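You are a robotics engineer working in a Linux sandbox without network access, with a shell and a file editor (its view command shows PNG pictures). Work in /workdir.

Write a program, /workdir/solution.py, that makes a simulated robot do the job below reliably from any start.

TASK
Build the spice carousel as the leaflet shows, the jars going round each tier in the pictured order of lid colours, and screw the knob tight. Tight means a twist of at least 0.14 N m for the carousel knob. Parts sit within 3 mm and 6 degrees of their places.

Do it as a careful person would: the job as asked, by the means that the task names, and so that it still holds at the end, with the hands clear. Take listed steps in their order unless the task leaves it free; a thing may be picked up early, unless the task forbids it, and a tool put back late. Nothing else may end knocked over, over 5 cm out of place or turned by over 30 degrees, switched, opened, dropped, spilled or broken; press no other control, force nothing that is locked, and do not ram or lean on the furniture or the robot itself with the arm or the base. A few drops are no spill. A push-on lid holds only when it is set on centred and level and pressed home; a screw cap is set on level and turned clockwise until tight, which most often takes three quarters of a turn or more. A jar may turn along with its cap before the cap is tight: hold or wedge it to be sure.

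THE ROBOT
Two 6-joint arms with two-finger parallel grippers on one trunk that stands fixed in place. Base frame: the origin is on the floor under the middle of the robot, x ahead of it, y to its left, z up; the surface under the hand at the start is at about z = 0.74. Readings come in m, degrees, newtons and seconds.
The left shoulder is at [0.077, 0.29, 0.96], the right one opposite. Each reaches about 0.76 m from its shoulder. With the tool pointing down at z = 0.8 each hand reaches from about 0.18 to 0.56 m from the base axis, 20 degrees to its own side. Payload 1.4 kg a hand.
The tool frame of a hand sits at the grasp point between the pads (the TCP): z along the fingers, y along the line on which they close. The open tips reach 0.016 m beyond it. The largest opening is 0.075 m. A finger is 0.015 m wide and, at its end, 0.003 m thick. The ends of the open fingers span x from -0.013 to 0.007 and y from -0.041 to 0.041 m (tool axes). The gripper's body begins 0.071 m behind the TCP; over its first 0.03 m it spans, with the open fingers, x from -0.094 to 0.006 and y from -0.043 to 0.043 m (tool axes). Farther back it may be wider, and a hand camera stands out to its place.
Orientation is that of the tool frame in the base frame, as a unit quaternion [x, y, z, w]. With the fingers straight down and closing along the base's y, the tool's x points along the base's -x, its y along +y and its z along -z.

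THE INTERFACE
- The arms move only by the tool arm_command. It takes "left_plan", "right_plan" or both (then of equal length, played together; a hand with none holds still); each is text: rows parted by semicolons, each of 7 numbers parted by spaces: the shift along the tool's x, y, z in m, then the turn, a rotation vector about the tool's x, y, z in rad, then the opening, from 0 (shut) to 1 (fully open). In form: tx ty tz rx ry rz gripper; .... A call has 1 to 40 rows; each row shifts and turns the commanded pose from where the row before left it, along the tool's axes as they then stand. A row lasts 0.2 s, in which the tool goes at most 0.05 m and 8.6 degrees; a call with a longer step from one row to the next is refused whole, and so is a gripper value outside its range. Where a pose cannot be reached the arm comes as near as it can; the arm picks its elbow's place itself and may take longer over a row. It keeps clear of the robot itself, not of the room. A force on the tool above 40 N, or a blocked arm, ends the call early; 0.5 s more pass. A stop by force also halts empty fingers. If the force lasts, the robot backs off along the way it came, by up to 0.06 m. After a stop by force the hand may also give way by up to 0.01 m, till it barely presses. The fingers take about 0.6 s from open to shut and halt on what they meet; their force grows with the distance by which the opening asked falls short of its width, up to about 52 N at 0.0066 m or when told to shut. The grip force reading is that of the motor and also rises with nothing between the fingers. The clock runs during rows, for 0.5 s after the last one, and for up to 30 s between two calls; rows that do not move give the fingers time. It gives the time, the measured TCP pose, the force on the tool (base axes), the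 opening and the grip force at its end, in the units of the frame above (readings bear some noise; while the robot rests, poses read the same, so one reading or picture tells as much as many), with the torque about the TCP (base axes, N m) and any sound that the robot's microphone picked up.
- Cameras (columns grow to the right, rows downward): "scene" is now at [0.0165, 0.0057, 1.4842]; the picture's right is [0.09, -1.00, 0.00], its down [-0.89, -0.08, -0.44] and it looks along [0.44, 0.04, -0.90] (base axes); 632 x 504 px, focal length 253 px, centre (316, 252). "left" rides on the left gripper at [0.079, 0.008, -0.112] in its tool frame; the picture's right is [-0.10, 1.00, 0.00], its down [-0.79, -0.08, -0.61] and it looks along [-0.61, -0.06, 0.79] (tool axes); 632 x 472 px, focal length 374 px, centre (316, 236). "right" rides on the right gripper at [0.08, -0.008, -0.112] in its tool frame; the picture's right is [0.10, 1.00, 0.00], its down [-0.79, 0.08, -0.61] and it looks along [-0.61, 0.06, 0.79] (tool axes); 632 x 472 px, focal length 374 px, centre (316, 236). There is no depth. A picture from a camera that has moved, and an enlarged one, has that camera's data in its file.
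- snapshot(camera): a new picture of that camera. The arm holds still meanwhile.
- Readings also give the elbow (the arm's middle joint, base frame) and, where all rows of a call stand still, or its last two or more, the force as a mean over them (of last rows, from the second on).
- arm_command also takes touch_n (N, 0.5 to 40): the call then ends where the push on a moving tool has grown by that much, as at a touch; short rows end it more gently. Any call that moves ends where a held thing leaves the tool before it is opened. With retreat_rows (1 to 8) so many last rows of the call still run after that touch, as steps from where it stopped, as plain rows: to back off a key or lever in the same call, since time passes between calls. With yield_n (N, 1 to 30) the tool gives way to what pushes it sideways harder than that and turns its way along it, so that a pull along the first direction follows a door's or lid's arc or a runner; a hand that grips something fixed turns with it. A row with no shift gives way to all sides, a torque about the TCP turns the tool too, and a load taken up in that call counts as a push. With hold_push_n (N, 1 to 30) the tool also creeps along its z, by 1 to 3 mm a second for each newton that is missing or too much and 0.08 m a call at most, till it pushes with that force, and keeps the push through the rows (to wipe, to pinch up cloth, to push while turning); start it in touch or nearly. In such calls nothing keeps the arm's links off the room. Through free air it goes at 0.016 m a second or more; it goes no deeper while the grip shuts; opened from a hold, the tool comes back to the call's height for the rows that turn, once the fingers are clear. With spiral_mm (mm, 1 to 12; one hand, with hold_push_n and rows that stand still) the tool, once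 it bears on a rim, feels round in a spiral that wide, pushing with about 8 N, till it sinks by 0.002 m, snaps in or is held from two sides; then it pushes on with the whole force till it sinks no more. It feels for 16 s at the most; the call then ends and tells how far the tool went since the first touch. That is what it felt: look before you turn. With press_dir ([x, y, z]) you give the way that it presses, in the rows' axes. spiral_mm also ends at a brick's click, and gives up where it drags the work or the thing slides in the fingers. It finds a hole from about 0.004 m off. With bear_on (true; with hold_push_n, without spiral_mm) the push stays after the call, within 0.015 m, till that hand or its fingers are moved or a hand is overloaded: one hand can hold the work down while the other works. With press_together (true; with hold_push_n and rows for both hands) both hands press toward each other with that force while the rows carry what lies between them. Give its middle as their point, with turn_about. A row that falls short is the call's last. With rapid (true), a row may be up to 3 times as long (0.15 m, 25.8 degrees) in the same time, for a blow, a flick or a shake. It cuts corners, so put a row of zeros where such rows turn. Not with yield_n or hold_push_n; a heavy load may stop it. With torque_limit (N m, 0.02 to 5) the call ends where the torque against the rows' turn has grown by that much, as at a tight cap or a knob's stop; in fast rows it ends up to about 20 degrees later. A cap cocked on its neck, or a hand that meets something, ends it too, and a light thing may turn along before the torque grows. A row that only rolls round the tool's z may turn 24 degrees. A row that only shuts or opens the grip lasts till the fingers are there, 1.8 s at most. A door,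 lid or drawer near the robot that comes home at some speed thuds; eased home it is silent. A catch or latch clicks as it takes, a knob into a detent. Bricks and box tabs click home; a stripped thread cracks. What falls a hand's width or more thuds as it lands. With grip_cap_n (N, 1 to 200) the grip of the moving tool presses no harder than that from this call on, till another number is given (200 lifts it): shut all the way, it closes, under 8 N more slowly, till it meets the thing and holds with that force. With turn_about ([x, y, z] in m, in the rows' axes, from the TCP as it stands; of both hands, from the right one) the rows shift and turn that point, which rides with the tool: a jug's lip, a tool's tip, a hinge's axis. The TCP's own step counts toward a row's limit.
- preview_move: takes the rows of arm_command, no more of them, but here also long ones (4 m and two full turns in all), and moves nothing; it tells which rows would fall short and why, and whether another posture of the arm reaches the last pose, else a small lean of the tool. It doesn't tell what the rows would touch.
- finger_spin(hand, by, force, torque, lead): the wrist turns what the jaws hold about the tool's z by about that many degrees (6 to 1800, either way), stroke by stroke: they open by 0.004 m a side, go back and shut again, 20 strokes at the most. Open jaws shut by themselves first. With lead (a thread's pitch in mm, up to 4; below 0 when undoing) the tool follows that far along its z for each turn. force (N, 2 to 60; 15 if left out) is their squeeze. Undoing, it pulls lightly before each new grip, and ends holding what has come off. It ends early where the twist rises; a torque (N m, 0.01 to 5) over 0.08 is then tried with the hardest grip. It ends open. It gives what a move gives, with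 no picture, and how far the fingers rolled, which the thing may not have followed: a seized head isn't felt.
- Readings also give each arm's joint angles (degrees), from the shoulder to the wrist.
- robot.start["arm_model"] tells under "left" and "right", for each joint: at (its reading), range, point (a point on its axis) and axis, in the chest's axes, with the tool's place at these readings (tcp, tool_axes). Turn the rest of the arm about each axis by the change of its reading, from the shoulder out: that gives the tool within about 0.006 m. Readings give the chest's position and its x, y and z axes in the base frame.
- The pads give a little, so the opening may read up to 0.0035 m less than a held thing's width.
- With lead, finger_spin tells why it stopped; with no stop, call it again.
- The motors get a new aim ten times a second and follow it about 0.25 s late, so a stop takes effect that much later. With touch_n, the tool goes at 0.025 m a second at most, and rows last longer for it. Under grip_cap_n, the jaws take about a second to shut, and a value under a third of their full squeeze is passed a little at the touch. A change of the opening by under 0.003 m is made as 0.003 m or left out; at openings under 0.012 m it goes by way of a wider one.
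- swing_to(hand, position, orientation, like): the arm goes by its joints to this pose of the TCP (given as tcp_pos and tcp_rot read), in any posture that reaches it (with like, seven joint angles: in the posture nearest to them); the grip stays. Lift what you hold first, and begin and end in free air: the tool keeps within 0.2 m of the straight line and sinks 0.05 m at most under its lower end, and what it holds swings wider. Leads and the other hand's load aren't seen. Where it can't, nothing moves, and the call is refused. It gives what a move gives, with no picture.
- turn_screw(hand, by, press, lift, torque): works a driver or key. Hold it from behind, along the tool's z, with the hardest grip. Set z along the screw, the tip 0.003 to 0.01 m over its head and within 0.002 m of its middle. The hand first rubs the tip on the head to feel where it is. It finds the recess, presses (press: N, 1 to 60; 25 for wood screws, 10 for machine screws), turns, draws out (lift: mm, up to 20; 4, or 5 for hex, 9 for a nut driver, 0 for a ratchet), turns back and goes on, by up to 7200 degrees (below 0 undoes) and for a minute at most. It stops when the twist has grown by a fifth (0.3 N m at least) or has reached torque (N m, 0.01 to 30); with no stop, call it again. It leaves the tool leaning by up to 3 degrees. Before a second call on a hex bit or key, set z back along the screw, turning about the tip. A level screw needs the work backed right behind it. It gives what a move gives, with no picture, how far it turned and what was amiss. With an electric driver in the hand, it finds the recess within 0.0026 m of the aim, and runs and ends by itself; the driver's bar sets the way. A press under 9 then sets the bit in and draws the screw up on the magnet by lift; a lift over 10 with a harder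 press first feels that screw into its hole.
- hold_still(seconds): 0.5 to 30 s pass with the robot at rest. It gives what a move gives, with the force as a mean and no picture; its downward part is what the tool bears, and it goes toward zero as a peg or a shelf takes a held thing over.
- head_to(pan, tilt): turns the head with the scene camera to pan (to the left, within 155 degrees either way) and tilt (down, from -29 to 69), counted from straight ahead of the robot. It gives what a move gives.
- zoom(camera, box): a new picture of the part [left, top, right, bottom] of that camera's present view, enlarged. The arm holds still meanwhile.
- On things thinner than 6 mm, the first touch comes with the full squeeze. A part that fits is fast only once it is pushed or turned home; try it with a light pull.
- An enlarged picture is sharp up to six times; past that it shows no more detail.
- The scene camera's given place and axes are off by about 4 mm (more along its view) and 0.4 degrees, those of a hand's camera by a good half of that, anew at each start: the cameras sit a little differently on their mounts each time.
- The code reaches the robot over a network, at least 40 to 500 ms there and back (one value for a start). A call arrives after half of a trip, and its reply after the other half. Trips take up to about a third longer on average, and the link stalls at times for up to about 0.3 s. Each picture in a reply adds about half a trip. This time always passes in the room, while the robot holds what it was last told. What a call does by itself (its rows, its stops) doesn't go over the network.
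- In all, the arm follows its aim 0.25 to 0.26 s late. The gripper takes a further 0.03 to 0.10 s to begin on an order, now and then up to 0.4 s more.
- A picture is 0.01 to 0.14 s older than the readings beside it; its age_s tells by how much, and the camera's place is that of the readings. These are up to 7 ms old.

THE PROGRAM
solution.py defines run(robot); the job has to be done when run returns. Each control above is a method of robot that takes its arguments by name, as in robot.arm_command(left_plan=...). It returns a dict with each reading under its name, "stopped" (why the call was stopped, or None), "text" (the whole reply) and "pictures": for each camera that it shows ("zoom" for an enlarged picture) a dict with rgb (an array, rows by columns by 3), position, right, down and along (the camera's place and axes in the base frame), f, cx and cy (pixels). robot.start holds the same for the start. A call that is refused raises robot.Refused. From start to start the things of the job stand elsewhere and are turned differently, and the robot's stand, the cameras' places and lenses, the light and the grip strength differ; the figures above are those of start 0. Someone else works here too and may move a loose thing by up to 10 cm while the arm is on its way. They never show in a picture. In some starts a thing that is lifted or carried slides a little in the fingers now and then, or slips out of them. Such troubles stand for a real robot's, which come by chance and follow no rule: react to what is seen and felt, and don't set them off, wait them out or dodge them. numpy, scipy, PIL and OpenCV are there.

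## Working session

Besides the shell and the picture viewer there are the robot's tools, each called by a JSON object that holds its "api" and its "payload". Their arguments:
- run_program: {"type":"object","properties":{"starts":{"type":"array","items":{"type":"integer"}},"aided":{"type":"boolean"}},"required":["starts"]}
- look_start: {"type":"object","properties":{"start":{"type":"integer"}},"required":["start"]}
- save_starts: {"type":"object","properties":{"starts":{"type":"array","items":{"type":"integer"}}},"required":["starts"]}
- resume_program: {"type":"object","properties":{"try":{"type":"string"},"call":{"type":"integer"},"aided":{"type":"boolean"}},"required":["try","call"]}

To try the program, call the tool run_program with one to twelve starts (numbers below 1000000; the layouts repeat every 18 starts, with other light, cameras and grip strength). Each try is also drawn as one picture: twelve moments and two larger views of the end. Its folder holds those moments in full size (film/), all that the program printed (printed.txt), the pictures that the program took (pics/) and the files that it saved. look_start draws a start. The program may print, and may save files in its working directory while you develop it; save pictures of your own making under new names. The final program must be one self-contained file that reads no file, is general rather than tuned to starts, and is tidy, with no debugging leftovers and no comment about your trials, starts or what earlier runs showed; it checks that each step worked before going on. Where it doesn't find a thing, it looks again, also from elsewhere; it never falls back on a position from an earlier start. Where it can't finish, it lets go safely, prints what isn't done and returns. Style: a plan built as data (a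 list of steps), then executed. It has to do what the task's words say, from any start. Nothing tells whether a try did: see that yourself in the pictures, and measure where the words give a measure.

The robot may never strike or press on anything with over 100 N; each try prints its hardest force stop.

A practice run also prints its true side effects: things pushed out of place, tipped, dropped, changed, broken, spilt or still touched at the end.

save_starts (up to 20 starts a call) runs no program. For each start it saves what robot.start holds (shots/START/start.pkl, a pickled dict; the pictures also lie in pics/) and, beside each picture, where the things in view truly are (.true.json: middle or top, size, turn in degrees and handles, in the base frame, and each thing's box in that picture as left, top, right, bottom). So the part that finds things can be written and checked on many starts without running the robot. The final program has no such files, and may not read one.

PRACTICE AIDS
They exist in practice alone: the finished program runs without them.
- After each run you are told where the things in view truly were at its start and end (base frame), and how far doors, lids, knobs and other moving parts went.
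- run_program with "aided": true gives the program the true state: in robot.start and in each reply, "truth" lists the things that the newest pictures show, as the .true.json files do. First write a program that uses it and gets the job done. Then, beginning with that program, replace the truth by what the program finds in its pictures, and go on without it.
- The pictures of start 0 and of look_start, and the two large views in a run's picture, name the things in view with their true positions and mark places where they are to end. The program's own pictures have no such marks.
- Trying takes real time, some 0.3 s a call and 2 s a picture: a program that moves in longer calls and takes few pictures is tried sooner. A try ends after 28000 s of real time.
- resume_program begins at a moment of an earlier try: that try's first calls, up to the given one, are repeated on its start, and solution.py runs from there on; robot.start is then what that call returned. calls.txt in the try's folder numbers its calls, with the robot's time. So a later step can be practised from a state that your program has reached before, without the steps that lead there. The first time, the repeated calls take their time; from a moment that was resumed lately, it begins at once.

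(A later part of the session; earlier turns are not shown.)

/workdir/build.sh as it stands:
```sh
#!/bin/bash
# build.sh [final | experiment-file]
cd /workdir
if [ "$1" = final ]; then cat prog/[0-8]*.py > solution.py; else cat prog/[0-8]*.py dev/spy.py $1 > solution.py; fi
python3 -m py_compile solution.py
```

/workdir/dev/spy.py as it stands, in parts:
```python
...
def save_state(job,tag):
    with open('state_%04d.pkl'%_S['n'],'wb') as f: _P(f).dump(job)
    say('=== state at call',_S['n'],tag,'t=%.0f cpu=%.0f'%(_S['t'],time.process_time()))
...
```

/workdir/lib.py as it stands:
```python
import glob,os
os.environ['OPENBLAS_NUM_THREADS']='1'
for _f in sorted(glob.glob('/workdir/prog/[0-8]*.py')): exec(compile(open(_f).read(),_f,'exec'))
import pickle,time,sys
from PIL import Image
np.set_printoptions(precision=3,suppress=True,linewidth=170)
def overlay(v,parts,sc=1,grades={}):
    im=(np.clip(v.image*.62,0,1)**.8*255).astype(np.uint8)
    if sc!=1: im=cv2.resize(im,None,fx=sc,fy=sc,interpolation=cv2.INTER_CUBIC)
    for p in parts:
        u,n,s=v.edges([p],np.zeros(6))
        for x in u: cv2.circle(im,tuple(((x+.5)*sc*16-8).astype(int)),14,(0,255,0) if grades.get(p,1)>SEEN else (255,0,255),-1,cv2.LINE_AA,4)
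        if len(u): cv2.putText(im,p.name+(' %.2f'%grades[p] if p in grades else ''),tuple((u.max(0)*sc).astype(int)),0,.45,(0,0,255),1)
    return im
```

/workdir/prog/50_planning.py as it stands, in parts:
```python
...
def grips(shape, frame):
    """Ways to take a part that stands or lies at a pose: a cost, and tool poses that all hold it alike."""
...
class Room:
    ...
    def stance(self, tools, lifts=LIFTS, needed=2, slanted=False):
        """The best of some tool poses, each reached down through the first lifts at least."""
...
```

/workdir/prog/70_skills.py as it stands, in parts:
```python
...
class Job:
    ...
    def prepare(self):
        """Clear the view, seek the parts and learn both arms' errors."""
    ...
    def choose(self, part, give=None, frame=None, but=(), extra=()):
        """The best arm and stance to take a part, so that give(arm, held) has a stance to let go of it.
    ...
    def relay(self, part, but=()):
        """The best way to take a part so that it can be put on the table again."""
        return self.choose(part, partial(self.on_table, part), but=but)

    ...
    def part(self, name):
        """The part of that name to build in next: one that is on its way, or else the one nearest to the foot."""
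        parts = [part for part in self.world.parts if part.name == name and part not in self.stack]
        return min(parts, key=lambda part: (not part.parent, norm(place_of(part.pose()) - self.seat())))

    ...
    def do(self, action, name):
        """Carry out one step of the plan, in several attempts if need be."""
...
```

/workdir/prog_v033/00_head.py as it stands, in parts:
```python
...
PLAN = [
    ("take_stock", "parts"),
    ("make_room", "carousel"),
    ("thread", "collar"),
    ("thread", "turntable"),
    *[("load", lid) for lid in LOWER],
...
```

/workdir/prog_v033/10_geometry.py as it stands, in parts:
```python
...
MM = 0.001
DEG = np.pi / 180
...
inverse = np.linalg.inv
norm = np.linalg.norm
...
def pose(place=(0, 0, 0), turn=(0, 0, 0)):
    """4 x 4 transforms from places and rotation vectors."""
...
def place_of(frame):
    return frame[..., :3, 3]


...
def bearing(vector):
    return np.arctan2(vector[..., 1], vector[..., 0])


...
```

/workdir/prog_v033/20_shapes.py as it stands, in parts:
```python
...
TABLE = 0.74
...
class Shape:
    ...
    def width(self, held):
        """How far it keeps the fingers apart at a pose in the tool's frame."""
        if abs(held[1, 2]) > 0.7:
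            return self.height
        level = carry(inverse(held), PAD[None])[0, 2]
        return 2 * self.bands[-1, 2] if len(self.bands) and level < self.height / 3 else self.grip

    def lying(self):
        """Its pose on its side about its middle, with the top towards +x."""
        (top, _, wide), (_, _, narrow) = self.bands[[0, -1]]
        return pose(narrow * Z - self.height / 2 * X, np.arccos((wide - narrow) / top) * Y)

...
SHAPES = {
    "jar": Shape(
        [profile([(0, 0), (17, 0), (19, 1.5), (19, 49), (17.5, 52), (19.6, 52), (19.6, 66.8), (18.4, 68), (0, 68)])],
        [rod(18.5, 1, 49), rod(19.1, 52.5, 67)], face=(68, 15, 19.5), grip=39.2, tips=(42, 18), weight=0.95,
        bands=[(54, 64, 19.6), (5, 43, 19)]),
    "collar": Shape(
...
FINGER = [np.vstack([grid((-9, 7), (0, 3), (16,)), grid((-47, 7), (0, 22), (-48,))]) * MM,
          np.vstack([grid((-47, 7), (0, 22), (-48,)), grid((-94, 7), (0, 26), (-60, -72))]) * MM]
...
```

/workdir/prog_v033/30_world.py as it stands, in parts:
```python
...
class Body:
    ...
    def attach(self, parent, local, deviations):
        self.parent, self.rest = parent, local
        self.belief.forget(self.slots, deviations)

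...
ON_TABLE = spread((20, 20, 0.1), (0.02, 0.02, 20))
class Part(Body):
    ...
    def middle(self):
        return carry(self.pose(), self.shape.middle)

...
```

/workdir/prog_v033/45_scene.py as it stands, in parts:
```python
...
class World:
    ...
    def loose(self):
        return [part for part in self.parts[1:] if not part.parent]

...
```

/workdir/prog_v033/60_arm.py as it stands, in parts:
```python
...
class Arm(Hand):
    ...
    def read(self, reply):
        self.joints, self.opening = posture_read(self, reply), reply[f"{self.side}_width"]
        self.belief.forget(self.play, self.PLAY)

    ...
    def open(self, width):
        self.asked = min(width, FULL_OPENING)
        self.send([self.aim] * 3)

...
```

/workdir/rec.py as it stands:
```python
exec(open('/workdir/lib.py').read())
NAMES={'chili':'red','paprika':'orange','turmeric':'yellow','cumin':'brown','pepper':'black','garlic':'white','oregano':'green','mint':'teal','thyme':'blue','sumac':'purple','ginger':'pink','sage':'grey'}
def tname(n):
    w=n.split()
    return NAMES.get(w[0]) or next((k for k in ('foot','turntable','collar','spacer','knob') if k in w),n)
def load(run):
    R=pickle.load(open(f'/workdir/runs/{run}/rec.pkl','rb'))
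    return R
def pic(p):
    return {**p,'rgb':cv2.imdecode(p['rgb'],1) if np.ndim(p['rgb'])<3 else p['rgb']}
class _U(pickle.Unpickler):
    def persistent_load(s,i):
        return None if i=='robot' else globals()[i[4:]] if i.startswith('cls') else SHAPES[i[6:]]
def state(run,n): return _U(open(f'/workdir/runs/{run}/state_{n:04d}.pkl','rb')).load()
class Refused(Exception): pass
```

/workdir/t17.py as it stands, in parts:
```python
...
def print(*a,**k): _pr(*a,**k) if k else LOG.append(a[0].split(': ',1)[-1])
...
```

{"api": "run_program", "payload": {"starts": [118,119,120,121,122,123,124,125,126,127,128,129]}}

```text
start 118: the program ran to its end; ended at 1282 s after 598 calls; force stops 0; side effects: none; picture: runs/033_start118/film.png
truly, at the start (base frame, m): carousel foot middle [0.493, -0.137, 0.834], turned 174.0 degrees; jar turntable middle [0.564, 0.384, 0.76], turned -142.0 degrees; brass collar middle [0.285, 0.006, 0.746], turned 91.0 degrees; jar turntable middle [0.498, -0.543, 0.76], turned -25.0 degrees; brass collar middle [0.28, -0.144, 0.746], turned -86.0 degrees; spacer tube middle [0.274, -0.214, 0.765], turned 110.0 degrees; chili jar middle [0.257, 0.204, 0.774], turned -125.0 degrees; paprika jar middle [0.49, -0.264, 0.774], turned -22.0 degrees; turmeric jar middle [0.361, -0.123, 0.774], turned -47.0 degrees; cumin jar middle [0.36, -0.206, 0.774], turned -99.0 degrees; pepper jar middle [0.396, -0.278, 0.774], turned -111.0 degrees; garlic jar middle [0.419, 0.031, 0.774], turned -56.0 degrees; oregano jar middle [0.593, -0.37, 0.774], turned 77.0 degrees; mint jar middle [0.414, 0.11, 0.774], turned 30.0 degrees; thyme jar middle [0.367, -0.048, 0.774], turned 148.0 degrees; sumac jar middle [0.314,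 0.084, 0.774], turned -40.0 degrees
truly, at the end (base frame, m): carousel foot middle [0.494, -0.137, 0.834], turned 174.0 degrees; jar turntable middle [0.494, -0.137, 0.88], turned 161.0 degrees; brass collar middle [0.494, -0.137, 0.906], turned 52.0 degrees; jar turntable middle [0.493, -0.137, 0.79], turned 32.0 degrees; chili jar middle [0.464, -0.09, 0.809], turned -105.0 degrees; paprika jar middle [0.437, -0.138, 0.809], turned 179.0 degrees; turmeric jar middle [0.467, -0.186, 0.809], turned -51.0 degrees; oregano jar middle [0.533, -0.18, 0.899], turned 38.0 degrees; mint jar middle [0.552, -0.126, 0.899], turned -23.0 degrees; thyme jar middle [0.513, -0.082, 0.899], turned 147.0 degrees; sumac jar middle [0.457, -0.094, 0.899], turned -53.0 degrees; ginger jar middle [0.439, -0.148, 0.899], turned -139.0 degrees; sage jar middle [0.476, -0.19, 0.899], turned -161.0 degrees; carousel knob middle [0.494, -0.137, 0.942], turned 141.0 degrees
load yellow: the yellow jar did not go into its ring
The carousel is built and its knob is tight.

start 119: the program ran to its end; ended at 1449 s after 579 calls; force stops 0; side effects: none; picture: runs/033_start119/film.png
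truly, at the start (base frame, m): carousel foot middle [0.382, 0.049, 0.834], turned -96.0 degrees; jar turntable middle [0.332, 0.496, 0.76], turned 22.0 degrees; brass collar middle [0.22, 0.144, 0.746], turned -33.0 degrees; jar turntable middle [0.358, -0.428, 0.76], turned -84.0 degrees; brass collar middle [0.359, 0.178, 0.746], turned 58.0 degrees; spacer tube middle [0.193, 0.094, 0.765], turned -66.0 degrees; chili jar middle [0.588, 0.223, 0.774], turned -171.0 degrees; paprika jar middle [0.502, 0.131, 0.774], turned 176.0 degrees; turmeric jar middle [0.339, 0.254, 0.774], turned -159.0 degrees; cumin jar middle [0.352, -0.226, 0.774], turned -2.0 degrees; pepper jar middle [0.442, -0.246, 0.774], turned 123.0 degrees; garlic jar middle [0.486, 0.232, 0.774], turned 125.0 degrees; oregano jar middle [0.442, -0.156, 0.774], turned 87.0 degrees; mint jar middle [0.364, -0.126, 0.774], turned 178.0 degrees; thyme jar middle [0.28, -0.086, 0.774], turned 157.0 degrees; sumac jar middle [0.284, 0.189, 0.774], turned -77.0 degrees
truly, at the end (base frame, m): jar turntable middle [0.382, 0.049, 0.79], turned -63.0 degrees; brass collar middle [0.382, 0.049, 0.906], turned -72.0 degrees; jar turntable middle [0.382, 0.049, 0.88], turned -9.0 degrees; turmeric jar middle [0.335, 0.08, 0.809], turned -179.0 degrees; cumin jar middle [0.33, 0.024, 0.809], turned 148.0 degrees; pepper jar middle [0.379, -0.007, 0.809], turned 165.0 degrees; oregano jar middle [0.427, 0.014, 0.899], turned 161.0 degrees; mint jar middle [0.437, 0.07, 0.899], turned -140.0 degrees; thyme jar middle [0.392, 0.106, 0.899], turned -94.0 degrees; sumac jar middle [0.339, 0.085, 0.899], turned -81.0 degrees; ginger jar middle [0.33, 0.028, 0.899], turned -42.0 degrees; sage jar middle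 [0.373, -0.006, 0.899], turned -94.0 degrees; carousel knob middle [0.382, 0.049, 0.942], turned 170.0 degrees
The carousel is built and its knob is tight.

start 120: the program ran to its end; ended at 1566 s after 635 calls; force stops 0; side effects: none; picture: runs/033_start120/film.png
truly, at the start (base frame, m): carousel foot middle [0.426, 0.05, 0.834], turned -96.0 degrees; jar turntable middle [0.427, 0.426, 0.76], turned -76.0 degrees; brass collar middle [0.499, 0.249, 0.746], turned -95.0 degrees; jar turntable middle [0.581, -0.389, 0.76], turned 51.0 degrees; brass collar middle [0.332, -0.106, 0.746], turned 65.0 degrees; spacer tube middle [0.235, -0.131, 0.765], turned -158.0 degrees; chili jar middle [0.281, 0.17, 0.774], turned -47.0 degrees; paprika jar middle [0.564, 0.026, 0.774], turned 145.0 degrees; turmeric jar middle [0.287, 0.015, 0.774], turned 65.0 degrees; cumin jar middle [0.354, -0.324, 0.774], turned 69.0 degrees; pepper jar middle [0.389, -0.1, 0.774], turned 7.0 degrees; garlic jar middle [0.433, 0.204, 0.774], turned 42.0 degrees; oregano jar middle [0.339, -0.219, 0.774], turned -135.0 degrees; mint jar middle [0.554, 0.169, 0.774], turned 75.0 degrees; thyme jar middle [0.454, -0.078, 0.774], turned -160.0 degrees; sumac jar middle [0.44, 0.272, 0.774], turned -169.0 degrees
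truly, at the end (base frame, m): carousel foot middle [0.426, 0.05, 0.834], turned -96.0 degrees; jar turntable middle [0.426, 0.05, 0.79], turned -128.0 degrees; brass collar middle [0.426, 0.05, 0.906], turned -108.0 degrees; jar turntable middle [0.426, 0.05, 0.88], turned 96.0 degrees; chili jar middle [0.382, 0.085, 0.809], turned -27.0 degrees; paprika jar middle [0.374, 0.029, 0.809], turned -155.0 degrees; turmeric jar middle [0.418, -0.005, 0.809], turned 65.0 degrees; oregano jar middle [0.403, -0.001, 0.899], turned -116.0 degrees; mint jar middle [0.46, 0.004, 0.899], turned 55.0 degrees; thyme jar middle [0.483, 0.056, 0.899], turned 119.0 degrees; sumac jar middle [0.449, 0.101, 0.899], turned 130.0 degrees; ginger jar middle [0.393, 0.095, 0.899], turned 96.0 degrees; sage jar middle [0.37, 0.044, 0.899], turned 103.0 degrees; carousel knob middle [0.426, 0.05, 0.942], turned -140.0 degrees
The carousel is built and its knob is tight.

start 121: the program ran to its end; ended at 2009 s after 812 calls; force stops 0; side effects: none; picture: runs/033_start121/film.png
truly, at the start (base frame, m): carousel foot middle [0.539, -0.075, 0.834], turned 6.0 degrees; jar turntable middle [0.598, 0.292, 0.76], turned 137.0 degrees; brass collar middle [0.378, -0.237, 0.746], turned -40.0 degrees; jar turntable middle [0.385, -0.436, 0.76], turned -96.0 degrees; brass collar middle [0.55, 0.043, 0.746], turned 160.0 degrees; spacer tube middle [0.351, 0.131, 0.765], turned -41.0 degrees; chili jar middle [0.371, 0.074, 0.774], turned -168.0 degrees; paprika jar middle [0.576, -0.401, 0.774], turned 69.0 degrees; turmeric jar middle [0.515, 0.123, 0.774], turned 153.0 degrees; cumin jar middle [0.392, -0.089, 0.774], turned -102.0 degrees; pepper jar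 middle [0.623, -0.326, 0.774], turned 103.0 degrees; garlic jar middle [0.304, 0.245, 0.774], turned 66.0 degrees; oregano jar middle [0.534, -0.313, 0.774], turned 99.0 degrees; mint jar middle [0.375, -0.148, 0.774], turned 0.0 degrees; thyme jar middle [0.439, -0.236, 0.774], turned -74.0 degrees; sumac jar middle [0.555, -0.23, 0.774], turned -141.0 degrees
truly, at the end (base frame, m): carousel foot middle [0.539, -0.075, 0.834], turned 6.0 degrees; jar turntable middle [0.539, -0.075, 0.79], turned -39.0 degrees; brass collar middle [0.54, -0.075, 0.906], turned -144.0 degrees; jar turntable middle [0.539, -0.075, 0.88], turned 179.0 degrees; paprika jar middle [0.519, -0.023, 0.809], turned 62.0 degrees; turmeric jar middle [0.483, -0.067, 0.809], turned -173.0 degrees; cumin jar middle [0.503, -0.118, 0.809], turned 80.0 degrees; oregano jar middle [0.54, -0.018, 0.899], turned 88.0 degrees; mint jar middle [0.49, -0.045, 0.899], turned 50.0 degrees; thyme jar middle [0.489, -0.102, 0.899], turned -41.0 degrees; sumac jar middle [0.539, -0.131, 0.899], turned -36.0 degrees; ginger jar middle [0.588, -0.103, 0.899], turned -133.0 degrees; sage jar middle [0.589, -0.046, 0.899], turned -93.0 degrees; carousel knob middle [0.539, -0.075, 0.942], turned -153.0 degrees
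The carousel is built and its knob is tight.

start 122: the program ran to its end; ended at 1630 s after 701 calls; force stops 0; side effects: none; picture: runs/033_start122/film.png
truly, at the start (base frame, m): carousel foot middle [0.369, -0.044, 0.834], turned -92.0 degrees; jar turntable middle [0.316, 0.412, 0.76], turned 3.0 degrees; brass collar middle [0.238, 0.155, 0.746], turned 145.0 degrees; jar turntable middle [0.478, -0.405, 0.76], turned -89.0 degrees; brass collar middle [0.304, -0.402, 0.746], turned -67.0 degrees; spacer tube middle [0.313, 0.123, 0.765], turned 132.0 degrees; chili jar middle [0.336, 0.183, 0.774], turned -96.0 degrees; paprika jar middle [0.414, 0.102, 0.774], turned -124.0 degrees; turmeric jar middle [0.491, -0.14, 0.774], turned -127.0 degrees; cumin jar middle [0.497, -0.046, 0.774], turned 23.0 degrees; pepper jar middle [0.455, -0.217, 0.774], turned -19.0 degrees; garlic jar middle [0.215, 0.09, 0.774], turned -172.0 degrees; oregano jar middle [0.301, -0.196, 0.774], turned 109.0 degrees; mint jar middle [0.232, -0.137, 0.774], turned 142.0 degrees; thyme jar middle [0.228, -0.065, 0.774], turned 83.0 degrees; sumac jar middle [0.313, 0.25, 0.774], turned 158.0 degrees
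truly, at the end (base frame, m): carousel foot middle [0.369, -0.044, 0.834], turned -93.0 degrees; jar turntable middle [0.369, -0.044, 0.88], turned -101.0 degrees; jar turntable middle [0.369, -0.044, 0.79], turned -4.0 degrees; brass collar middle [0.369, -0.044, 0.906], turned 23.0 degrees; chili jar middle [0.323, -0.012, 0.809], turned -47.0 degrees; paprika jar middle [0.317, -0.07, 0.809], turned 75.0 degrees; oregano jar middle [0.334, -0.088, 0.899], turned 101.0 degrees; mint jar middle [0.389, -0.097, 0.899], turned 104.0 degrees; thyme jar middle [0.427, -0.054, 0.899], turned 1.0 degrees; sumac jar middle [0.408, -0.001, 0.899], turned 153.0 degrees; ginger jar middle [0.351, 0.009, 0.899], turned 128.0 degrees; sage jar middle [0.315, -0.034, 0.899], turned -167.0 degrees; carousel knob middle [0.369, -0.044, 0.942], turned -173.0 degrees
thread knob: the right arm was stopped: stopped in row 6 (right hand): the held thing left the tool; the commanded pose is now the measured one
load purple: the left arm was stopped: stopped in row 7 (left hand): the held thing left the tool; the commanded pose is now the measured one
The carousel is built and its knob is tight.

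start 123: the program ran to its end; ended at 1568 s after 701 calls; force stops 0; side effects: none; picture: runs/033_start123/film.png
truly, at the start (base frame, m): carousel foot middle [0.429, 0.038, 0.834], turned -87.0 degrees; jar turntable middle [0.479, 0.421, 0.76], turned -12.0 degrees; brass collar middle [0.242, 0.128, 0.746], turned -103.0 degrees; jar turntable middle [0.442, -0.438, 0.76], turned -1.0 degrees; brass collar middle [0.431, 0.221, 0.746], turned -46.0 degrees; spacer tube middle [0.237, -0.192, 0.765], turned -70.0 degrees; chili jar middle [0.25, 0.013, 0.774], turned 47.0 degrees; paprika jar middle [0.283, -0.258, 0.774], turned -61.0 degrees; turmeric jar middle [0.302, 0.127, 0.774], turned -29.0 degrees; cumin jar middle [0.248, -0.134, 0.774], turned -12.0 degrees; pepper jar middle [0.425, -0.126, 0.774], turned -50.0 degrees; garlic jar middle [0.559, 0.075, 0.774], turned -173.0 degrees; oregano jar middle [0.354, -0.086, 0.774], turned -119.0 degrees; mint jar middle [0.553, 0.153, 0.774], turned 25.0 degrees; thyme jar middle [0.503, -0.122, 0.774], turned 102.0 degrees; sumac jar middle [0.292, 0.299, 0.774], turned -23.0 degrees
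truly, at the end (base frame, m): carousel foot middle [0.429, 0.038, 0.834], turned -87.0 degrees; jar turntable middle [0.429, 0.038, 0.79], turned -63.0 degrees; brass collar middle [0.43, 0.038, 0.906], turned -42.0 degrees; jar turntable middle [0.43, 0.038, 0.88], turned 62.0 degrees; paprika jar middle [0.38, 0.069, 0.809], turned 47.0 degrees; turmeric jar middle [0.379, 0.012, 0.809], turned 21.0 degrees; cumin jar middle [0.427, -0.018, 0.809], turned -33.0 degrees; oregano jar middle [0.432, -0.019, 0.899], turned -60.0 degrees; mint jar middle [0.481, 0.011, 0.899], turned 23.0 degrees; thyme jar middle [0.479, 0.068, 0.899], turned 122.0 degrees; sumac jar middle [0.428, 0.096, 0.899], turned 38.0 degrees; ginger jar middle [0.381, 0.064, 0.899], turned -31.0 degrees; sage jar middle [0.383, 0.008, 0.899], turned -118.0 degrees; carousel knob middle [0.429, 0.038, 0.942], turned -156.0 degrees
load black: the black part has been moved
thread knob: the knob did not go onto the post
The carousel is built and its knob is tight.

start 124: the program ran to its end; ended at 1573 s after 660 calls; force stops 0; side effects: none; picture: runs/033_start124/film.png
truly, at the start (base frame, m): carousel foot middle [0.419, -0.069, 0.834], turned -180.0 degrees; jar turntable middle [0.472, 0.414, 0.76], turned 167.0 degrees; brass collar middle [0.243, 0.138, 0.746], turned -118.0 degrees; jar turntable middle [0.476, -0.469, 0.76], turned -12.0 degrees; brass collar middle [0.268, -0.09, 0.746], turned -130.0 degrees; spacer tube middle [0.473, 0.167, 0.765], turned -178.0 degrees; chili jar middle [0.576, 0.255, 0.774], turned -24.0 degrees; paprika jar middle [0.519, -0.21, 0.774], turned 91.0 degrees; turmeric jar middle [0.373, 0.053, 0.774], turned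 -116.0 degrees; cumin jar middle [0.278, -0.214, 0.774], turned -83.0 degrees; pepper jar middle [0.375, -0.286, 0.774], turned -158.0 degrees; garlic jar middle [0.567, 0.023, 0.774], turned 59.0 degrees; oregano jar middle [0.27, -0.342, 0.774], turned -62.0 degrees; mint jar middle [0.428, 0.249, 0.774], turned -132.0 degrees; thyme jar middle [0.443, -0.247, 0.774], turned -88.0 degrees; sumac jar middle [0.407, 0.164, 0.774], turned 4.0 degrees
truly, at the end (base frame, m): jar turntable middle [0.42, -0.069, 0.88], turned 94.0 degrees; brass collar middle [0.42, -0.069, 0.906], turned -179.0 degrees; jar turntable middle [0.419, -0.068, 0.79], turned 43.0 degrees; paprika jar middle [0.38, -0.026, 0.809], turned 180.0 degrees; turmeric jar middle [0.365, -0.082, 0.809], turned -88.0 degrees; cumin jar middle [0.403, -0.122, 0.809], turned -95.0 degrees; oregano jar middle [0.453, -0.116, 0.899], turned -32.0 degrees; mint jar middle [0.477, -0.065, 0.899], turned -135.0 degrees; thyme jar middle [0.446, -0.017, 0.899], turned -122.0 degrees; sumac jar middle [0.388, -0.023, 0.899], turned -74.0 degrees; ginger jar middle [0.362, -0.072, 0.899], turned 40.0 degrees; sage jar middle [0.396, -0.119, 0.899], turned 146.0 degrees; carousel knob middle [0.419, -0.069, 0.942], turned -140.0 degrees
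load blue: the blue part has been moved
The carousel is built and its knob is tight.

start 125: the program ran to its end; ended at 1506 s after 647 calls; force stops 0; side effects: none; picture: runs/033_start125/film.png
truly, at the start (base frame, m): carousel foot middle [0.349, 0.002, 0.834], turned -88.0 degrees; jar turntable middle [0.312, 0.401, 0.76], turned 14.0 degrees; brass collar middle [0.198, -0.24, 0.746], turned -44.0 degrees; jar turntable middle [0.426, -0.442, 0.76], turned 79.0 degrees; brass collar middle [0.227, 0.035, 0.746], turned 83.0 degrees; spacer tube middle [0.479, 0.008, 0.765], turned -14.0 degrees; chili jar middle [0.285, 0.219, 0.774], turned -95.0 degrees; paprika jar middle [0.511, -0.142, 0.774], turned -65.0 degrees; turmeric jar middle [0.206, 0.137, 0.774], turned -38.0 degrees; cumin jar middle [0.329, -0.153, 0.774], turned -11.0 degrees; pepper jar middle [0.487, -0.264, 0.774], turned 120.0 degrees; garlic jar middle [0.394, 0.149, 0.774], turned 23.0 degrees; oregano jar middle [0.21, -0.059, 0.774], turned -149.0 degrees; mint jar middle [0.393, 0.233, 0.774], turned 91.0 degrees; thyme jar middle [0.408, -0.175, 0.774], turned 1.0 degrees; sumac jar middle [0.504, 0.092, 0.774], turned -4.0 degrees
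truly, at the end (base frame, m): jar turntable middle [0.348, 0.003, 0.79], turned -75.0 degrees; brass collar middle [0.349, 0.002, 0.906], turned -95.0 degrees; jar turntable middle [0.349, 0.002, 0.88], turned 149.0 degrees; paprika jar middle [0.309, 0.045, 0.809], turned 66.0 degrees; turmeric jar middle [0.292, -0.012, 0.809], turned 123.0 degrees; cumin jar middle [0.334, -0.051, 0.809], turned -10.0 degrees; oregano jar middle [0.321, -0.046, 0.899], turned -69.0 degrees; mint jar middle [0.377, -0.048, 0.899], turned 22.0 degrees; thyme jar middle [0.406, 0.0, 0.899], turned -31.0 degrees; sumac jar middle [0.379, 0.051, 0.899], turned 46.0 degrees; ginger jar middle [0.322, 0.051, 0.899], turned -81.0 degrees; sage jar middle [0.293, 0.003, 0.899], turned -56.0 degrees; carousel knob middle [0.349, 0.002, 0.942], turned -45.0 degrees
load orange: the orange part has been moved
The carousel is built and its knob is tight.

start 126: the program ran to its end; ended at 696 s after 377 calls; force stops 0; side effects: none; picture: runs/033_start126/film.png
truly, at the start (base frame, m): carousel foot middle [0.38, -0.02, 0.834], turned -90.0 degrees; jar turntable middle [0.374, 0.418, 0.76], turned 56.0 degrees; brass collar middle [0.242, 0.02, 0.746], turned 66.0 degrees; jar turntable middle [0.371, -0.383, 0.76], turned -89.0 degrees; brass collar middle [0.329, -0.216, 0.746], turned -115.0 degrees; spacer tube middle [0.307, -0.131, 0.765], turned 77.0 degrees; chili jar middle [0.462, 0.107, 0.774], turned -83.0 degrees; paprika jar middle [0.402, -0.195, 0.774], turned -13.0 degrees; turmeric jar middle [0.203, 0.199, 0.774], turned -167.0 degrees; cumin jar middle [0.252, -0.238, 0.774], turned 90.0 degrees; pepper jar middle [0.549, -0.243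, 0.774], turned 37.0 degrees; garlic jar middle [0.387, 0.234, 0.774], turned -83.0 degrees; oregano jar middle [0.5, -0.166, 0.774], turned 14.0 degrees; mint jar middle [0.528, 0.042, 0.774], turned -103.0 degrees; thyme jar middle [0.542, -0.022, 0.774], turned -164.0 degrees; sumac jar middle [0.308, 0.185, 0.774], turned 95.0 degrees
truly, at the end (base frame, m): carousel foot middle [0.38, -0.02, 0.834], turned -90.0 degrees; jar turntable middle [0.38, -0.02, 0.88], turned 0.0 degrees; jar turntable middle [0.38, -0.02, 0.79], turned -35.0 degrees; brass collar middle [0.38, -0.019, 0.906], turned -104.0 degrees; spacer tube middle [0.38, -0.019, 0.835], turned 57.0 degrees; chili jar middle [0.356, 0.032, 0.809], turned -121.0 degrees; paprika jar middle [0.323, -0.013, 0.809], turned 107.0 degrees; turmeric jar middle [0.347, -0.067, 0.809], turned 33.0 degrees; garlic jar middle [0.413, 0.026, 0.809], turned -115.0 degrees; oregano jar middle [0.5, -0.166, 0.774], turned 14.0 degrees; mint jar middle [0.528, 0.042, 0.774], turned -103.0 degrees; thyme jar middle [0.542, -0.022, 0.774], turned -164.0 degrees; sumac jar middle [0.308, 0.185, 0.774], turned 95.0 degrees; ginger jar middle [0.395, 0.169, 0.774], turned -151.0 degrees; sage jar middle [0.251, 0.088, 0.774], turned -166.0 degrees; carousel knob middle [0.383, 0.072, 0.755], turned -85.0 degrees
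thread knob: the left arm was stopped: stopped in row 4 (left hand): the held thing left the tool; the commanded pose is now the measured one
thread knob: there is no grip on the knob part
thread knob: there is no grip on the knob part
thread knob: there is no grip on the knob part
thread knob: there is no grip on the knob part
thread knob: there is no grip on the knob part
thread knob: there is no grip on the knob part
thread knob: there is no grip on the knob part
Giving up: 8 attempts failed
Not done: thread knob; tighten knob; load grey; load pink; load purple; load blue; load teal; load green; inspect upper tier

start 127: the program ran to its end; ended at 1563 s after 650 calls; force stops 0; side effects: none; picture: runs/033_start127/film.png
truly, at the start (base frame, m): carousel foot middle [0.348, -0.007, 0.834], turned -93.0 degrees; jar turntable middle [0.468, 0.434, 0.76], turned -74.0 degrees; brass collar middle [0.268, 0.201, 0.746], turned -71.0 degrees; jar turntable middle [0.394, -0.387, 0.76], turned -69.0 degrees; brass collar middle [0.266, 0.13, 0.746], turned -100.0 degrees; spacer tube middle [0.358, 0.169, 0.765], turned 48.0 degrees; chili jar middle [0.195, 0.03, 0.774], turned -75.0 degrees; paprika jar middle [0.487, -0.053, 0.774], turned 133.0 degrees; turmeric jar middle [0.518, 0.111, 0.774], turned 148.0 degrees; cumin jar middle [0.392, -0.128, 0.774], turned 96.0 degrees; pepper jar middle [0.211, -0.061, 0.774], turned -158.0 degrees; garlic jar middle [0.223, 0.271, 0.774], turned 21.0 degrees; oregano jar middle [0.296, -0.146, 0.774], turned -93.0 degrees; mint jar middle [0.367, 0.252, 0.774], turned -8.0 degrees; thyme jar middle [0.301, -0.225, 0.774], turned -7.0 degrees; sumac jar middle [0.296, 0.413, 0.774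], turned -140.0 degrees
truly, at the end (base frame, m): jar turntable middle [0.349, -0.007, 0.88], turned -141.0 degrees; brass collar middle [0.348, -0.007, 0.906], turned -62.0 degrees; jar turntable middle [0.348, -0.007, 0.79], turned -10.0 degrees; chili jar middle [0.294, -0.027, 0.809], turned 126.0 degrees; garlic jar middle [0.305, 0.029, 0.809], turned -102.0 degrees; oregano jar middle [0.329, -0.059, 0.899], turned -131.0 degrees; mint jar middle [0.384, -0.051, 0.899], turned -141.0 degrees; thyme jar middle [0.406, 0.003, 0.899], turned -64.0 degrees; sumac jar middle [0.369, 0.047, 0.899], turned -131.0 degrees; ginger jar middle [0.313, 0.037, 0.899], turned -44.0 degrees; sage jar middle [0.293, -0.016, 0.899], turned 30.0 degrees; carousel knob middle [0.348, -0.006, 0.942], turned 68.0 degrees
thread knob: the right arm was stopped: stopped in row 7 (right hand): the held thing left the tool; the commanded pose is now the measured one
load teal: the teal part has been moved
The carousel is built and its knob is tight.

start 128: the program ran to its end; ended at 1605 s after 678 calls; force stops 0; side effects: none; picture: runs/033_start128/film.png
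truly, at the start (base frame, m): carousel foot middle [0.514, -0.059, 0.834], turned -92.0 degrees; jar turntable middle [0.651, 0.358, 0.76], turned -13.0 degrees; brass collar middle [0.406, -0.31, 0.746], turned 32.0 degrees; jar turntable middle [0.632, -0.516, 0.76], turned 55.0 degrees; brass collar middle [0.383, -0.078, 0.746], turned 76.0 degrees; spacer tube middle [0.523, -0.185, 0.765], turned -114.0 degrees; chili jar middle [0.692, 0.194, 0.774], turned 152.0 degrees; paprika jar middle [0.644, -0.039, 0.774], turned 26.0 degrees; turmeric jar middle [0.337, 0.09, 0.774], turned 30.0 degrees; cumin jar middle [0.536, -0.25, 0.774], turned 160.0 degrees; pepper jar middle [0.661, -0.165, 0.774], turned -48.0 degrees; garlic jar middle [0.458, 0.203, 0.774], turned -99.0 degrees; oregano jar middle [0.494, -0.332, 0.774], turned -105.0 degrees; mint jar middle [0.612, 0.096, 0.774], turned -49.0 degrees; thyme jar middle [0.415, -0.435, 0.774], turned 50.0 degrees; sumac jar middle [0.445, 0.091, 0.774], turned -126.0 degrees
truly, at the end (base frame, m): carousel foot middle [0.514, -0.059, 0.834], turned -92.0 degrees; jar turntable middle [0.513, -0.059, 0.79], turned -59.0 degrees; brass collar middle [0.514, -0.059, 0.906], turned 149.0 degrees; jar turntable middle [0.514, -0.059, 0.88], turned 176.0 degrees; chili jar middle [0.513, -0.002, 0.809], turned 74.0 degrees; paprika jar middle [0.464, -0.033, 0.809], turned 36.0 degrees; turmeric jar middle [0.465, -0.089, 0.809], turned 61.0 degrees; cumin jar middle [0.515, -0.116, 0.809], turned -170.0 degrees; oregano jar middle [0.566, -0.032, 0.899], turned -73.0 degrees; mint jar middle [0.518, -0.002, 0.899], turned -98.0 degrees; thyme jar middle [0.466, -0.027, 0.899], turned -154.0 degrees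; sumac jar middle [0.464, -0.084, 0.899], turned -101.0 degrees; ginger jar middle [0.511, -0.115, 0.899], turned 170.0 degrees; sage jar middle [0.561, -0.089, 0.899], turned -179.0 degrees; carousel knob middle [0.514, -0.059, 0.942], turned 178.0 degrees
The carousel is built and its knob is tight.

start 129: the program ran to its end; ended at 1453 s after 653 calls; force stops 0; side effects: none; picture: runs/033_start129/film.png
truly, at the start (base frame, m): carousel foot middle [0.416, -0.057, 0.834], turned -90.0 degrees; jar turntable middle [0.514, 0.294, 0.76], turned -14.0 degrees; brass collar middle [0.298, -0.117, 0.746], turned 46.0 degrees; jar turntable middle [0.458, -0.449, 0.76], turned 0.0 degrees; brass collar middle [0.229, 0.017, 0.746], turned -22.0 degrees; spacer tube middle [0.394, 0.061, 0.765], turned 110.0 degrees; chili jar middle [0.451, 0.086, 0.774], turned -69.0 degrees; paprika jar middle [0.501, -0.192, 0.774], turned 94.0 degrees; turmeric jar middle [0.238, 0.095, 0.774], turned -32.0 degrees; cumin jar middle [0.292, -0.411, 0.774], turned -45.0 degrees; pepper jar middle [0.489, -0.281, 0.774], turned -174.0 degrees; garlic jar middle [0.35, 0.139, 0.774], turned 168.0 degrees; oregano jar middle [0.35, -0.323, 0.774], turned -88.0 degrees; mint jar middle [0.573, 0.027, 0.774], turned 89.0 degrees; thyme jar middle [0.556, -0.085, 0.774], turned -13.0 degrees; sumac jar middle [0.385, -0.184, 0.774], turned -85.0 degrees
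truly, at the end (base frame, m): jar turntable middle [0.416, -0.057, 0.79], turned -63.0 degrees; jar turntable middle [0.417, -0.057, 0.88], turned 38.0 degrees; brass collar middle [0.417, -0.057, 0.906], turned -77.0 degrees; chili jar middle [0.42, -0.001, 0.809], turned -139.0 degrees; paprika jar middle [0.368, -0.025, 0.809], turned -157.0 degrees; turmeric jar middle [0.367, -0.083, 0.809], turned -114.0 degrees; oregano jar middle [0.453, -0.102, 0.899], turned -118.0 degrees; mint jar middle [0.474, -0.049, 0.899], turned 110.0 degrees; thyme jar middle [0.439, -0.004, 0.899], turned -42.0 degrees; sumac jar middle [0.382, -0.013, 0.899], turned -165.0 degrees; ginger jar middle [0.361, -0.066, 0.899], turned -133.0 degrees; sage jar middle [0.396, -0.109, 0.899], turned -8.0 degrees; carousel knob middle [0.416, -0.057, 0.942], turned -180.0 degrees
load yellow: the right arm was stopped: stopped in row 8 (right hand): the held thing left the tool; the commanded pose is now the measured one
thread turntable: the right arm was stopped: stopped in row 9 (right hand): the held thing left the tool; the commanded pose is now the measured one
The carousel is built and its knob is tight.
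```

```bash
cd /workdir && cat > dev/x14.py <<'EOF'
def experiment(robot):
    global ATTEMPTS
    job=Job(robot);job.prepare()
    for step in PLAN[:14]: job.do(*step)
    ATTEMPTS=2
    try: job.do(*PLAN[14])
    except Trouble as e: print(e)
    save_state(job,'end')
EOF
./build.sh dev/x14.py
```

```text
(no output)
```

{"api": "run_program", "payload": {"starts": [126], "aided": true}}

```text
start 126: the program ran to its end; ended at 673 s after 350 calls; force stops 0; side effects: none; picture: runs/034_start126/film.png
truly, at the start (base frame, m): carousel foot middle [0.38, -0.02, 0.834], turned -90.0 degrees; jar turntable middle [0.374, 0.418, 0.76], turned 56.0 degrees; brass collar middle [0.242, 0.02, 0.746], turned 66.0 degrees; jar turntable middle [0.371, -0.383, 0.76], turned -89.0 degrees; brass collar middle [0.329, -0.216, 0.746], turned -115.0 degrees; spacer tube middle [0.307, -0.131, 0.765], turned 77.0 degrees; chili jar middle [0.462, 0.107, 0.774], turned -83.0 degrees; paprika jar middle [0.402, -0.195, 0.774], turned -13.0 degrees; turmeric jar middle [0.203, 0.199, 0.774], turned -167.0 degrees; cumin jar middle [0.252, -0.238, 0.774], turned 90.0 degrees; pepper jar middle [0.549, -0.243, 0.774], turned 37.0 degrees; garlic jar middle [0.387, 0.234, 0.774], turned -83.0 degrees; oregano jar middle [0.5, -0.166, 0.774], turned 14.0 degrees; mint jar middle [0.528, 0.042, 0.774], turned -103.0 degrees; thyme jar middle [0.542, -0.022, 0.774], turned -164.0 degrees; sumac jar middle [0.308, 0.185, 0.774], turned 95.0 degrees
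truly, at the end (base frame, m): jar turntable middle [0.38, -0.02, 0.88], turned 0.0 degrees; jar turntable middle [0.379, -0.02, 0.79], turned -33.0 degrees; brass collar middle [0.38, -0.02, 0.906], turned -105.0 degrees; chili jar middle [0.355, 0.03, 0.809], turned -122.0 degrees; paprika jar middle [0.322, -0.016, 0.809], turned 107.0 degrees; turmeric jar middle [0.348, -0.069, 0.809], turned 32.0 degrees; oregano jar middle [0.5, -0.166, 0.774], turned 14.0 degrees; mint jar middle [0.528, 0.042, 0.774], turned -103.0 degrees; thyme jar middle [0.542, -0.022, 0.774], turned -164.0 degrees; sumac jar middle [0.308, 0.185, 0.774], turned 95.0 degrees; ginger jar middle [0.395, 0.169, 0.774], turned -151.0 degrees; sage jar middle [0.251, 0.088, 0.774], turned -166.0 degrees; carousel knob middle [0.38, -0.02, 0.95], turned 119.0 degrees; leaflet middle [0.688, 0.041, 0.873], turned -90.0 degrees
calls 350 t 672.4 cpu 81
```

```bash
cd /workdir && awk '/state at call.*knob/{f=1} f' runs/034_start126/dev.txt | sed 's/belief-truth foot[^k]*/ /' | grep -v "swing_to\|follow\|^ *$" | cut -c1-200 | head -24; echo; sed -n '270,305p' runs/033_start126/calls.txt | paste - - - - ; diff <(cut -d' ' -f2- runs/033_start126/calls.txt | head -290) <(cut -d' ' -f2- runs/034_start126/calls.txt| head -290) | head -6; ls runs/033_start126/pics | grep -v json | grep left | tail -4
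```

```text
=== state at call 304 ('thread', 'knob') t=580 cpu=69
   choice knob left cost 0.56 tilt 19 head 13 lift 90 slant 0 at [347.02  95.37 751.68]
#305 593.0s arm_command {'right_plan': 23} F[-0.1, -0.3, 0.6] T[0.03, 0.05, 0.01] w36.0 g0 
#307 598.6s arm_command {'left_plan': 21} F[0.3, -0.2, -0.4] T[0.0, 0.02, -0.01] w39.8 g0 
#309 view left: turntable 0.91 turntable 0.87 knob 0.94 pink 0.89 red 0.79 purple 0.91 teal 0.90 orange 0.90 collar 0.83 | missing []
#310 view scene: turntable 0.98 turntable 0.89 grey 0.93 purple 0.94 knob 0.91 collar 0.93 teal 0.94 orange 0.98 foot 0.82 | missing []
#311 603.5s arm_command {'left_plan': 13} F[-0.3, 0.4, -0.5] T[-0.07, 0.03, -0.01] w39.8 g0 
#312 view left: turntable 0.91 knob 0.96 red 0.90 purple 0.85 grey 0.97 turntable 1.00 pink 0.85 | missing []
#313 606.6s arm_command {'left_plan': 5, 'grip_cap_n': 30} F[-0.1, 0.2, 0.9] T[0.01, -0.03, 0.01] w22.4 g31 
#314 609.6s arm_command {'left_plan': 12} F[-0.5, -0.6, -1.3] T[0.0, 0.01, 0.0] w22.1 g28 
#315 view left: turntable 0.92 turntable 0.87 pink 0.88 red 0.80 knob 0.82 purple 0.89 orange 0.87 white 0.88 collar 0.87 foot 0.67 | missing []
   bring cost 2.00 tilt 26 head 0 lift 90 to [410.   312.16 751.8 ]
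#316 view scene: purple 0.95 | missing []
#317 613.5s arm_command {'left_plan': 12} F[-0.8, -0.4, -0.8] T[0.01, 0.01, 0.03] w22.1 g28 
#319 view left: knob 0.97 pink 0.86 teal 1.00 | missing []
#320 620.6s arm_command {'left_plan': 27} F[0.4, -0.8, -0.4] T[0.01, 0.07, -0.01] w22.1 g28 
#321 view left: knob 0.97 | missing []
#322 624.8s arm_command {'left_plan': 17, 'rapid': True} F[-0.2, -0.3, 1.7] T[-0.01, 0.09, 0.0] w22.1 g29 
      settle left err [ 0.08 -0.4   0.05  0.14 -0.18  0.03] mm [ 0.45 -0.02  1.8 ] bias [0. 0. 0. 0. 0. 0.]
#323 626.1s arm_command {'left_plan': 3} F[-0.2, -0.6, 0.1] T[0.0, 0.03, 0.01] w41.1 g0 
#324 629.9s arm_command {'left_plan': 15} F[0.4, -0.5, 0.6] T[0.02, 0.0, -0.02] w41.1 g0 
#325 view left: knob 0.94 | missing []
   choice knob left cost 0.01 tilt 5 head 2 lift 90 slant 0 at [412.3  313.16 751.8 ]
#326 634.0s arm_command {'left_plan': 15} F[0.5, 0.3, 0.4] T[-0.01, 0.05, 0.0] w49.0 g0 

270 519.5 s zoom	271 520.6 s swing_to	272 524.6 s arm_command	273 524.6 s snapshot
274 524.9 s zoom	275 530.9 s arm_command	276 534.3 s arm_command	277 535.7 s arm_command
278 538.7 s arm_command	279 538.8 s snapshot	280 544.6 s arm_command	281 545.4 s swing_to
282 550.2 s arm_command	283 551.0 s swing_to	284 551.1 s snapshot	285 551.4 s zoom
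286 554.9 s arm_command	287 554.9 s snapshot	288 557.5 s arm_command	289 560.7 s arm_command
290 560.8 s snapshot	291 561.2 s zoom	292 565.2 s arm_command	293 566.0 s swing_to
294 566.0 s snapshot	295 568.1 s arm_command	296 568.1 s snapshot	297 568.4 s zoom
298 569.5 s swing_to	299 573.5 s arm_command	300 573.6 s snapshot	301 573.9 s zoom
302 579.8 s arm_command	303 581.8 s arm_command	304 583.2 s arm_command	305 585.6 s arm_command
1,3c1,3
< 6.7 s arm_command
< 7.5 s swing_to
< 10.7 s arm_command
---
> 6.6 s arm_command
311_left.png
317_left.png
351_left.png
354_left.png
```

```bash
cd /workdir && sed -n '306,325p' runs/033_start126/calls.txt | paste - - - - ; ls runs/033_start126/pics | grep -v json | sed -n '/^3[45]/p' | paste -s -d' '; ls runs/027_start108/pics | grep -v json | grep left | tail -2; python3 - <<'EOF'
import cv2,numpy as np,glob
fs=sorted(glob.glob('runs/033_start126/pics/*_left.png'))[-2:]+sorted(glob.glob('runs/027_start108/pics/*_left.png'))[-2:]
ims=[cv2.imread(f) for f in fs]
cv2.imwrite('pics/m1.png',np.vstack([np.hstack(ims[:2]),np.hstack(ims[2:])]))
EOF
```

```text
306 585.6 s snapshot	307 598.7 s arm_command	308 599.5 s swing_to	309 604.4 s arm_command
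310 605.1 s swing_to	311 605.2 s snapshot	312 605.5 s zoom	313 608.8 s arm_command
314 608.9 s snapshot	315 611.7 s arm_command	316 613.4 s arm_command	317 614.2 s swing_to
318 615.8 s arm_command	319 618.4 s arm_command	320 623.2 s arm_command	321 624.0 s swing_to
322 624.0 s zoom	323 624.1 s zoom	324 624.2 s zoom	325 624.4 s zoom
340_zoom.png 346_right.png 351_left.png 352_zoom.png 354_left.png
334_left.png
337_left.png
```

View /workdir/pics/m1.png

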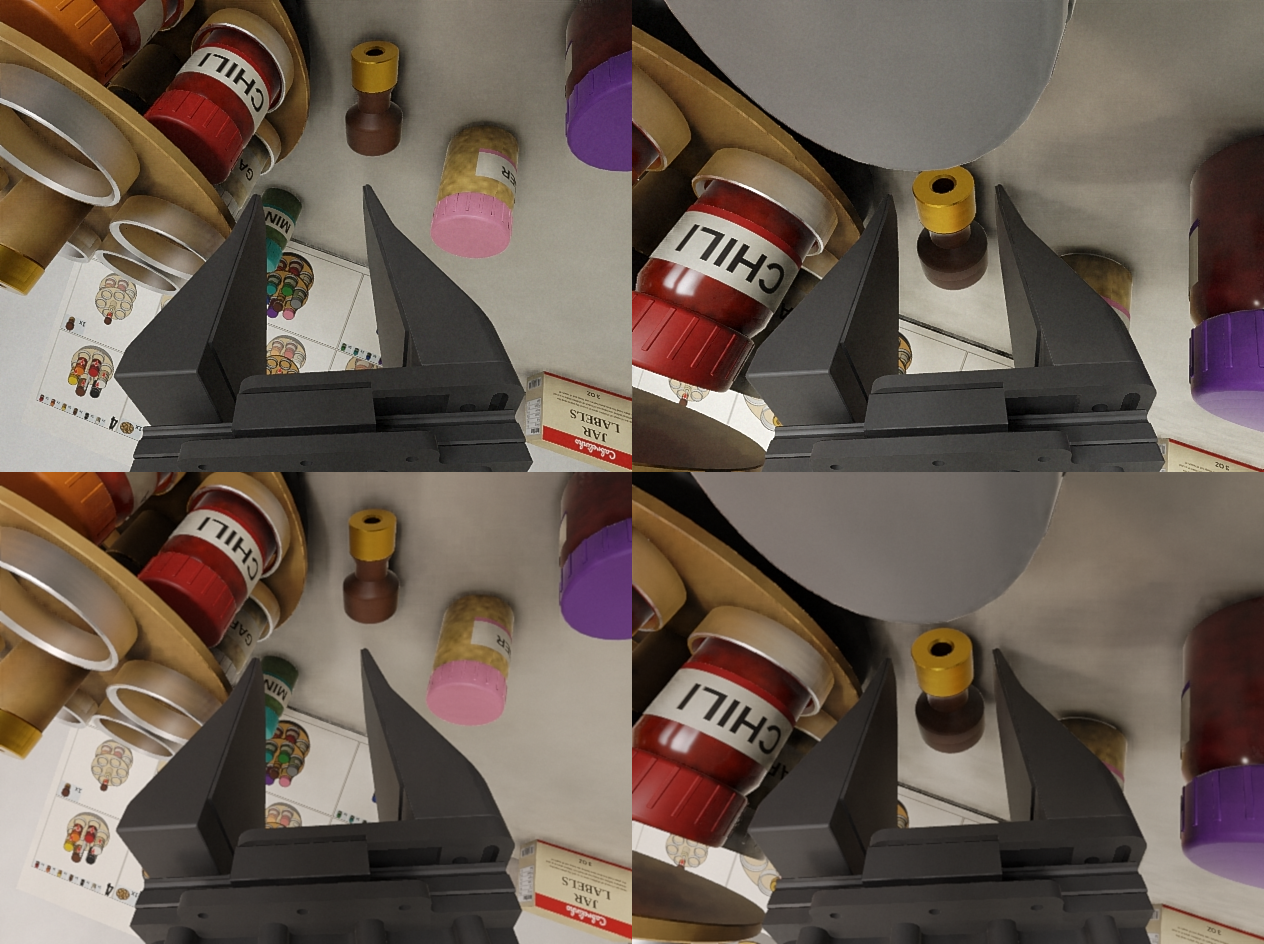

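```bash
cd /workdir && cat > t81.py <<'EOF'
exec(open('rec.py').read())
def depth(tool,frame):
    held=inverse(tool)@frame;down=np.cross(held[:3,2],Y);down*=np.sign(down[2])/(norm(down)+1e-9)
    return ((FINGER[0]-place_of(held))@down).max()
for n in ('knob','spacer','collar','jar'):
    s=SHAPES[n];f=pose((.4,0,TABLE))@s.lying();out={}
    for c,t in grips(s,f):
        h=inverse(t[0])@f
        if abs(h[1,2])>.7 or t[0][1,1]<0: continue
        lean=round(np.arcsin(t[0][2,1])/DEG/20)*20;tilt=round(np.arctan2(t[0][0,2],norm(t[0][1:3,2]))/DEG)
        if lean>=0 and tilt%15==0: out.setdefault((round(s.width(h)/MM),lean),[]).append('%d:%.1f(c%.1f)'%(tilt,depth(t[0],f)/MM,c))
    for k,v in out.items(): print(n,k,*v)
job=state('034_start126',304);w=job.world;p=job.part('knob');print(p.middle(),bearing(p.pose()[:,2])/DEG)
c=job.relay(p);print('was',c.cost,depth(c.stance.tool,p.pose())/MM,np.arcsin(c.stance.tool[2,1])/DEG)
off=place_of(w.foot.pose())*(1,1,0)-(.38,-.02,0)
for yaw in (-5,5):
  p.attach(None,pose((.383,.072,TABLE)+off,yaw*DEG*Z)@p.shape.lying(),ON_TABLE);others=[o for o in w.loose() if o is not p]
  print(yaw,'take',job.choose(p,but=others).cost,'relay',job.relay(p,but=others).cost)
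EOF
python3 t81.py
```

```text
knob (33, 0) -45:12.0(c0.2) -30:11.8(c0.1) -15:10.8(c0.0) 0:9.1(c0.0) 15:8.9(c0.0) 30:10.1(c0.1) 45:10.6(c0.2)
knob (33, 20) -45:6.6(c4.0) -30:6.6(c2.5) -15:6.7(c1.5) 0:6.8(c0.9) 15:4.9(c1.3) 30:5.1(c2.0) 45:5.2(c2.8)
knob (24, 0) -45:10.5(c1.4) -30:10.8(c1.2) -15:10.8(c1.0) 0:9.1(c1.0) 15:8.9(c1.0) 30:10.0(c1.1) 45:10.3(c1.2)
knob (24, 20) -45:4.0(c8.7) -30:3.9(c5.8) -15:3.8(c4.0) 0:3.8(c2.8) 15:1.8(c3.7) 30:1.8(c5.0) 45:1.7(c6.9)
spacer (24, 0) -45:9.4(c0.7) -30:9.4(c0.3) -15:9.4(c0.0) 0:8.0(c0.0) 15:9.4(c0.0) 30:9.4(c0.1) 45:9.4(c0.3)
spacer (24, 20) -45:1.7(c9.5) -30:1.7(c5.9) -15:1.7(c3.7) 0:1.7(c2.3) 15:1.7(c3.4) 30:1.7(c4.9) 45:1.7(c7.3)
collar (28, 0) -45:11.3(c0.2) -30:11.3(c0.1) -15:10.1(c0.0) 0:8.0(c0.0) 15:9.5(c0.0) 30:10.4(c0.1) 45:10.6(c0.2)
collar (28, 20) -45:3.0(c7.4) -30:3.0(c4.6) -15:3.0(c2.9) 0:3.0(c1.7) 15:3.0(c2.6) 30:3.0(c3.7) 45:3.0(c5.5)
jar (39, 0) -45:12.0(c0.2) -30:11.5(c0.1) -15:10.1(c0.0) 0:8.1(c0.0) 15:9.5(c0.0) 30:10.4(c0.1) 45:10.6(c0.2) -45:12.0(c1.2) -30:11.5(c1.1) -15:10.1(c1.0) 0:8.1(c1.0) 15:9.5(c1.0) 30:10.4(c1.1) 45:10.6(c1.2)
jar (39, 20) -45:7.2(c2.8) -30:7.2(c1.8) -15:7.2(c1.1) 0:7.2(c0.7) 15:7.1(c1.0) 30:7.1(c1.4) 45:7.1(c1.9) -45:6.8(c4.1) -30:6.8(c3.0) -15:6.8(c2.2) 0:6.8(c1.8) 15:6.6(c2.1)
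jar (38, 20) 30:6.7(c2.5) 45:6.7(c3.1)
[[0.375 0.103 0.755]] 15.15134432436902
was 6.876256718897221 1.710814745379574 -19.83667090089385
-5 take 2.4436352288874916 relay 4.455057783915785
5 take inf relay inf
```

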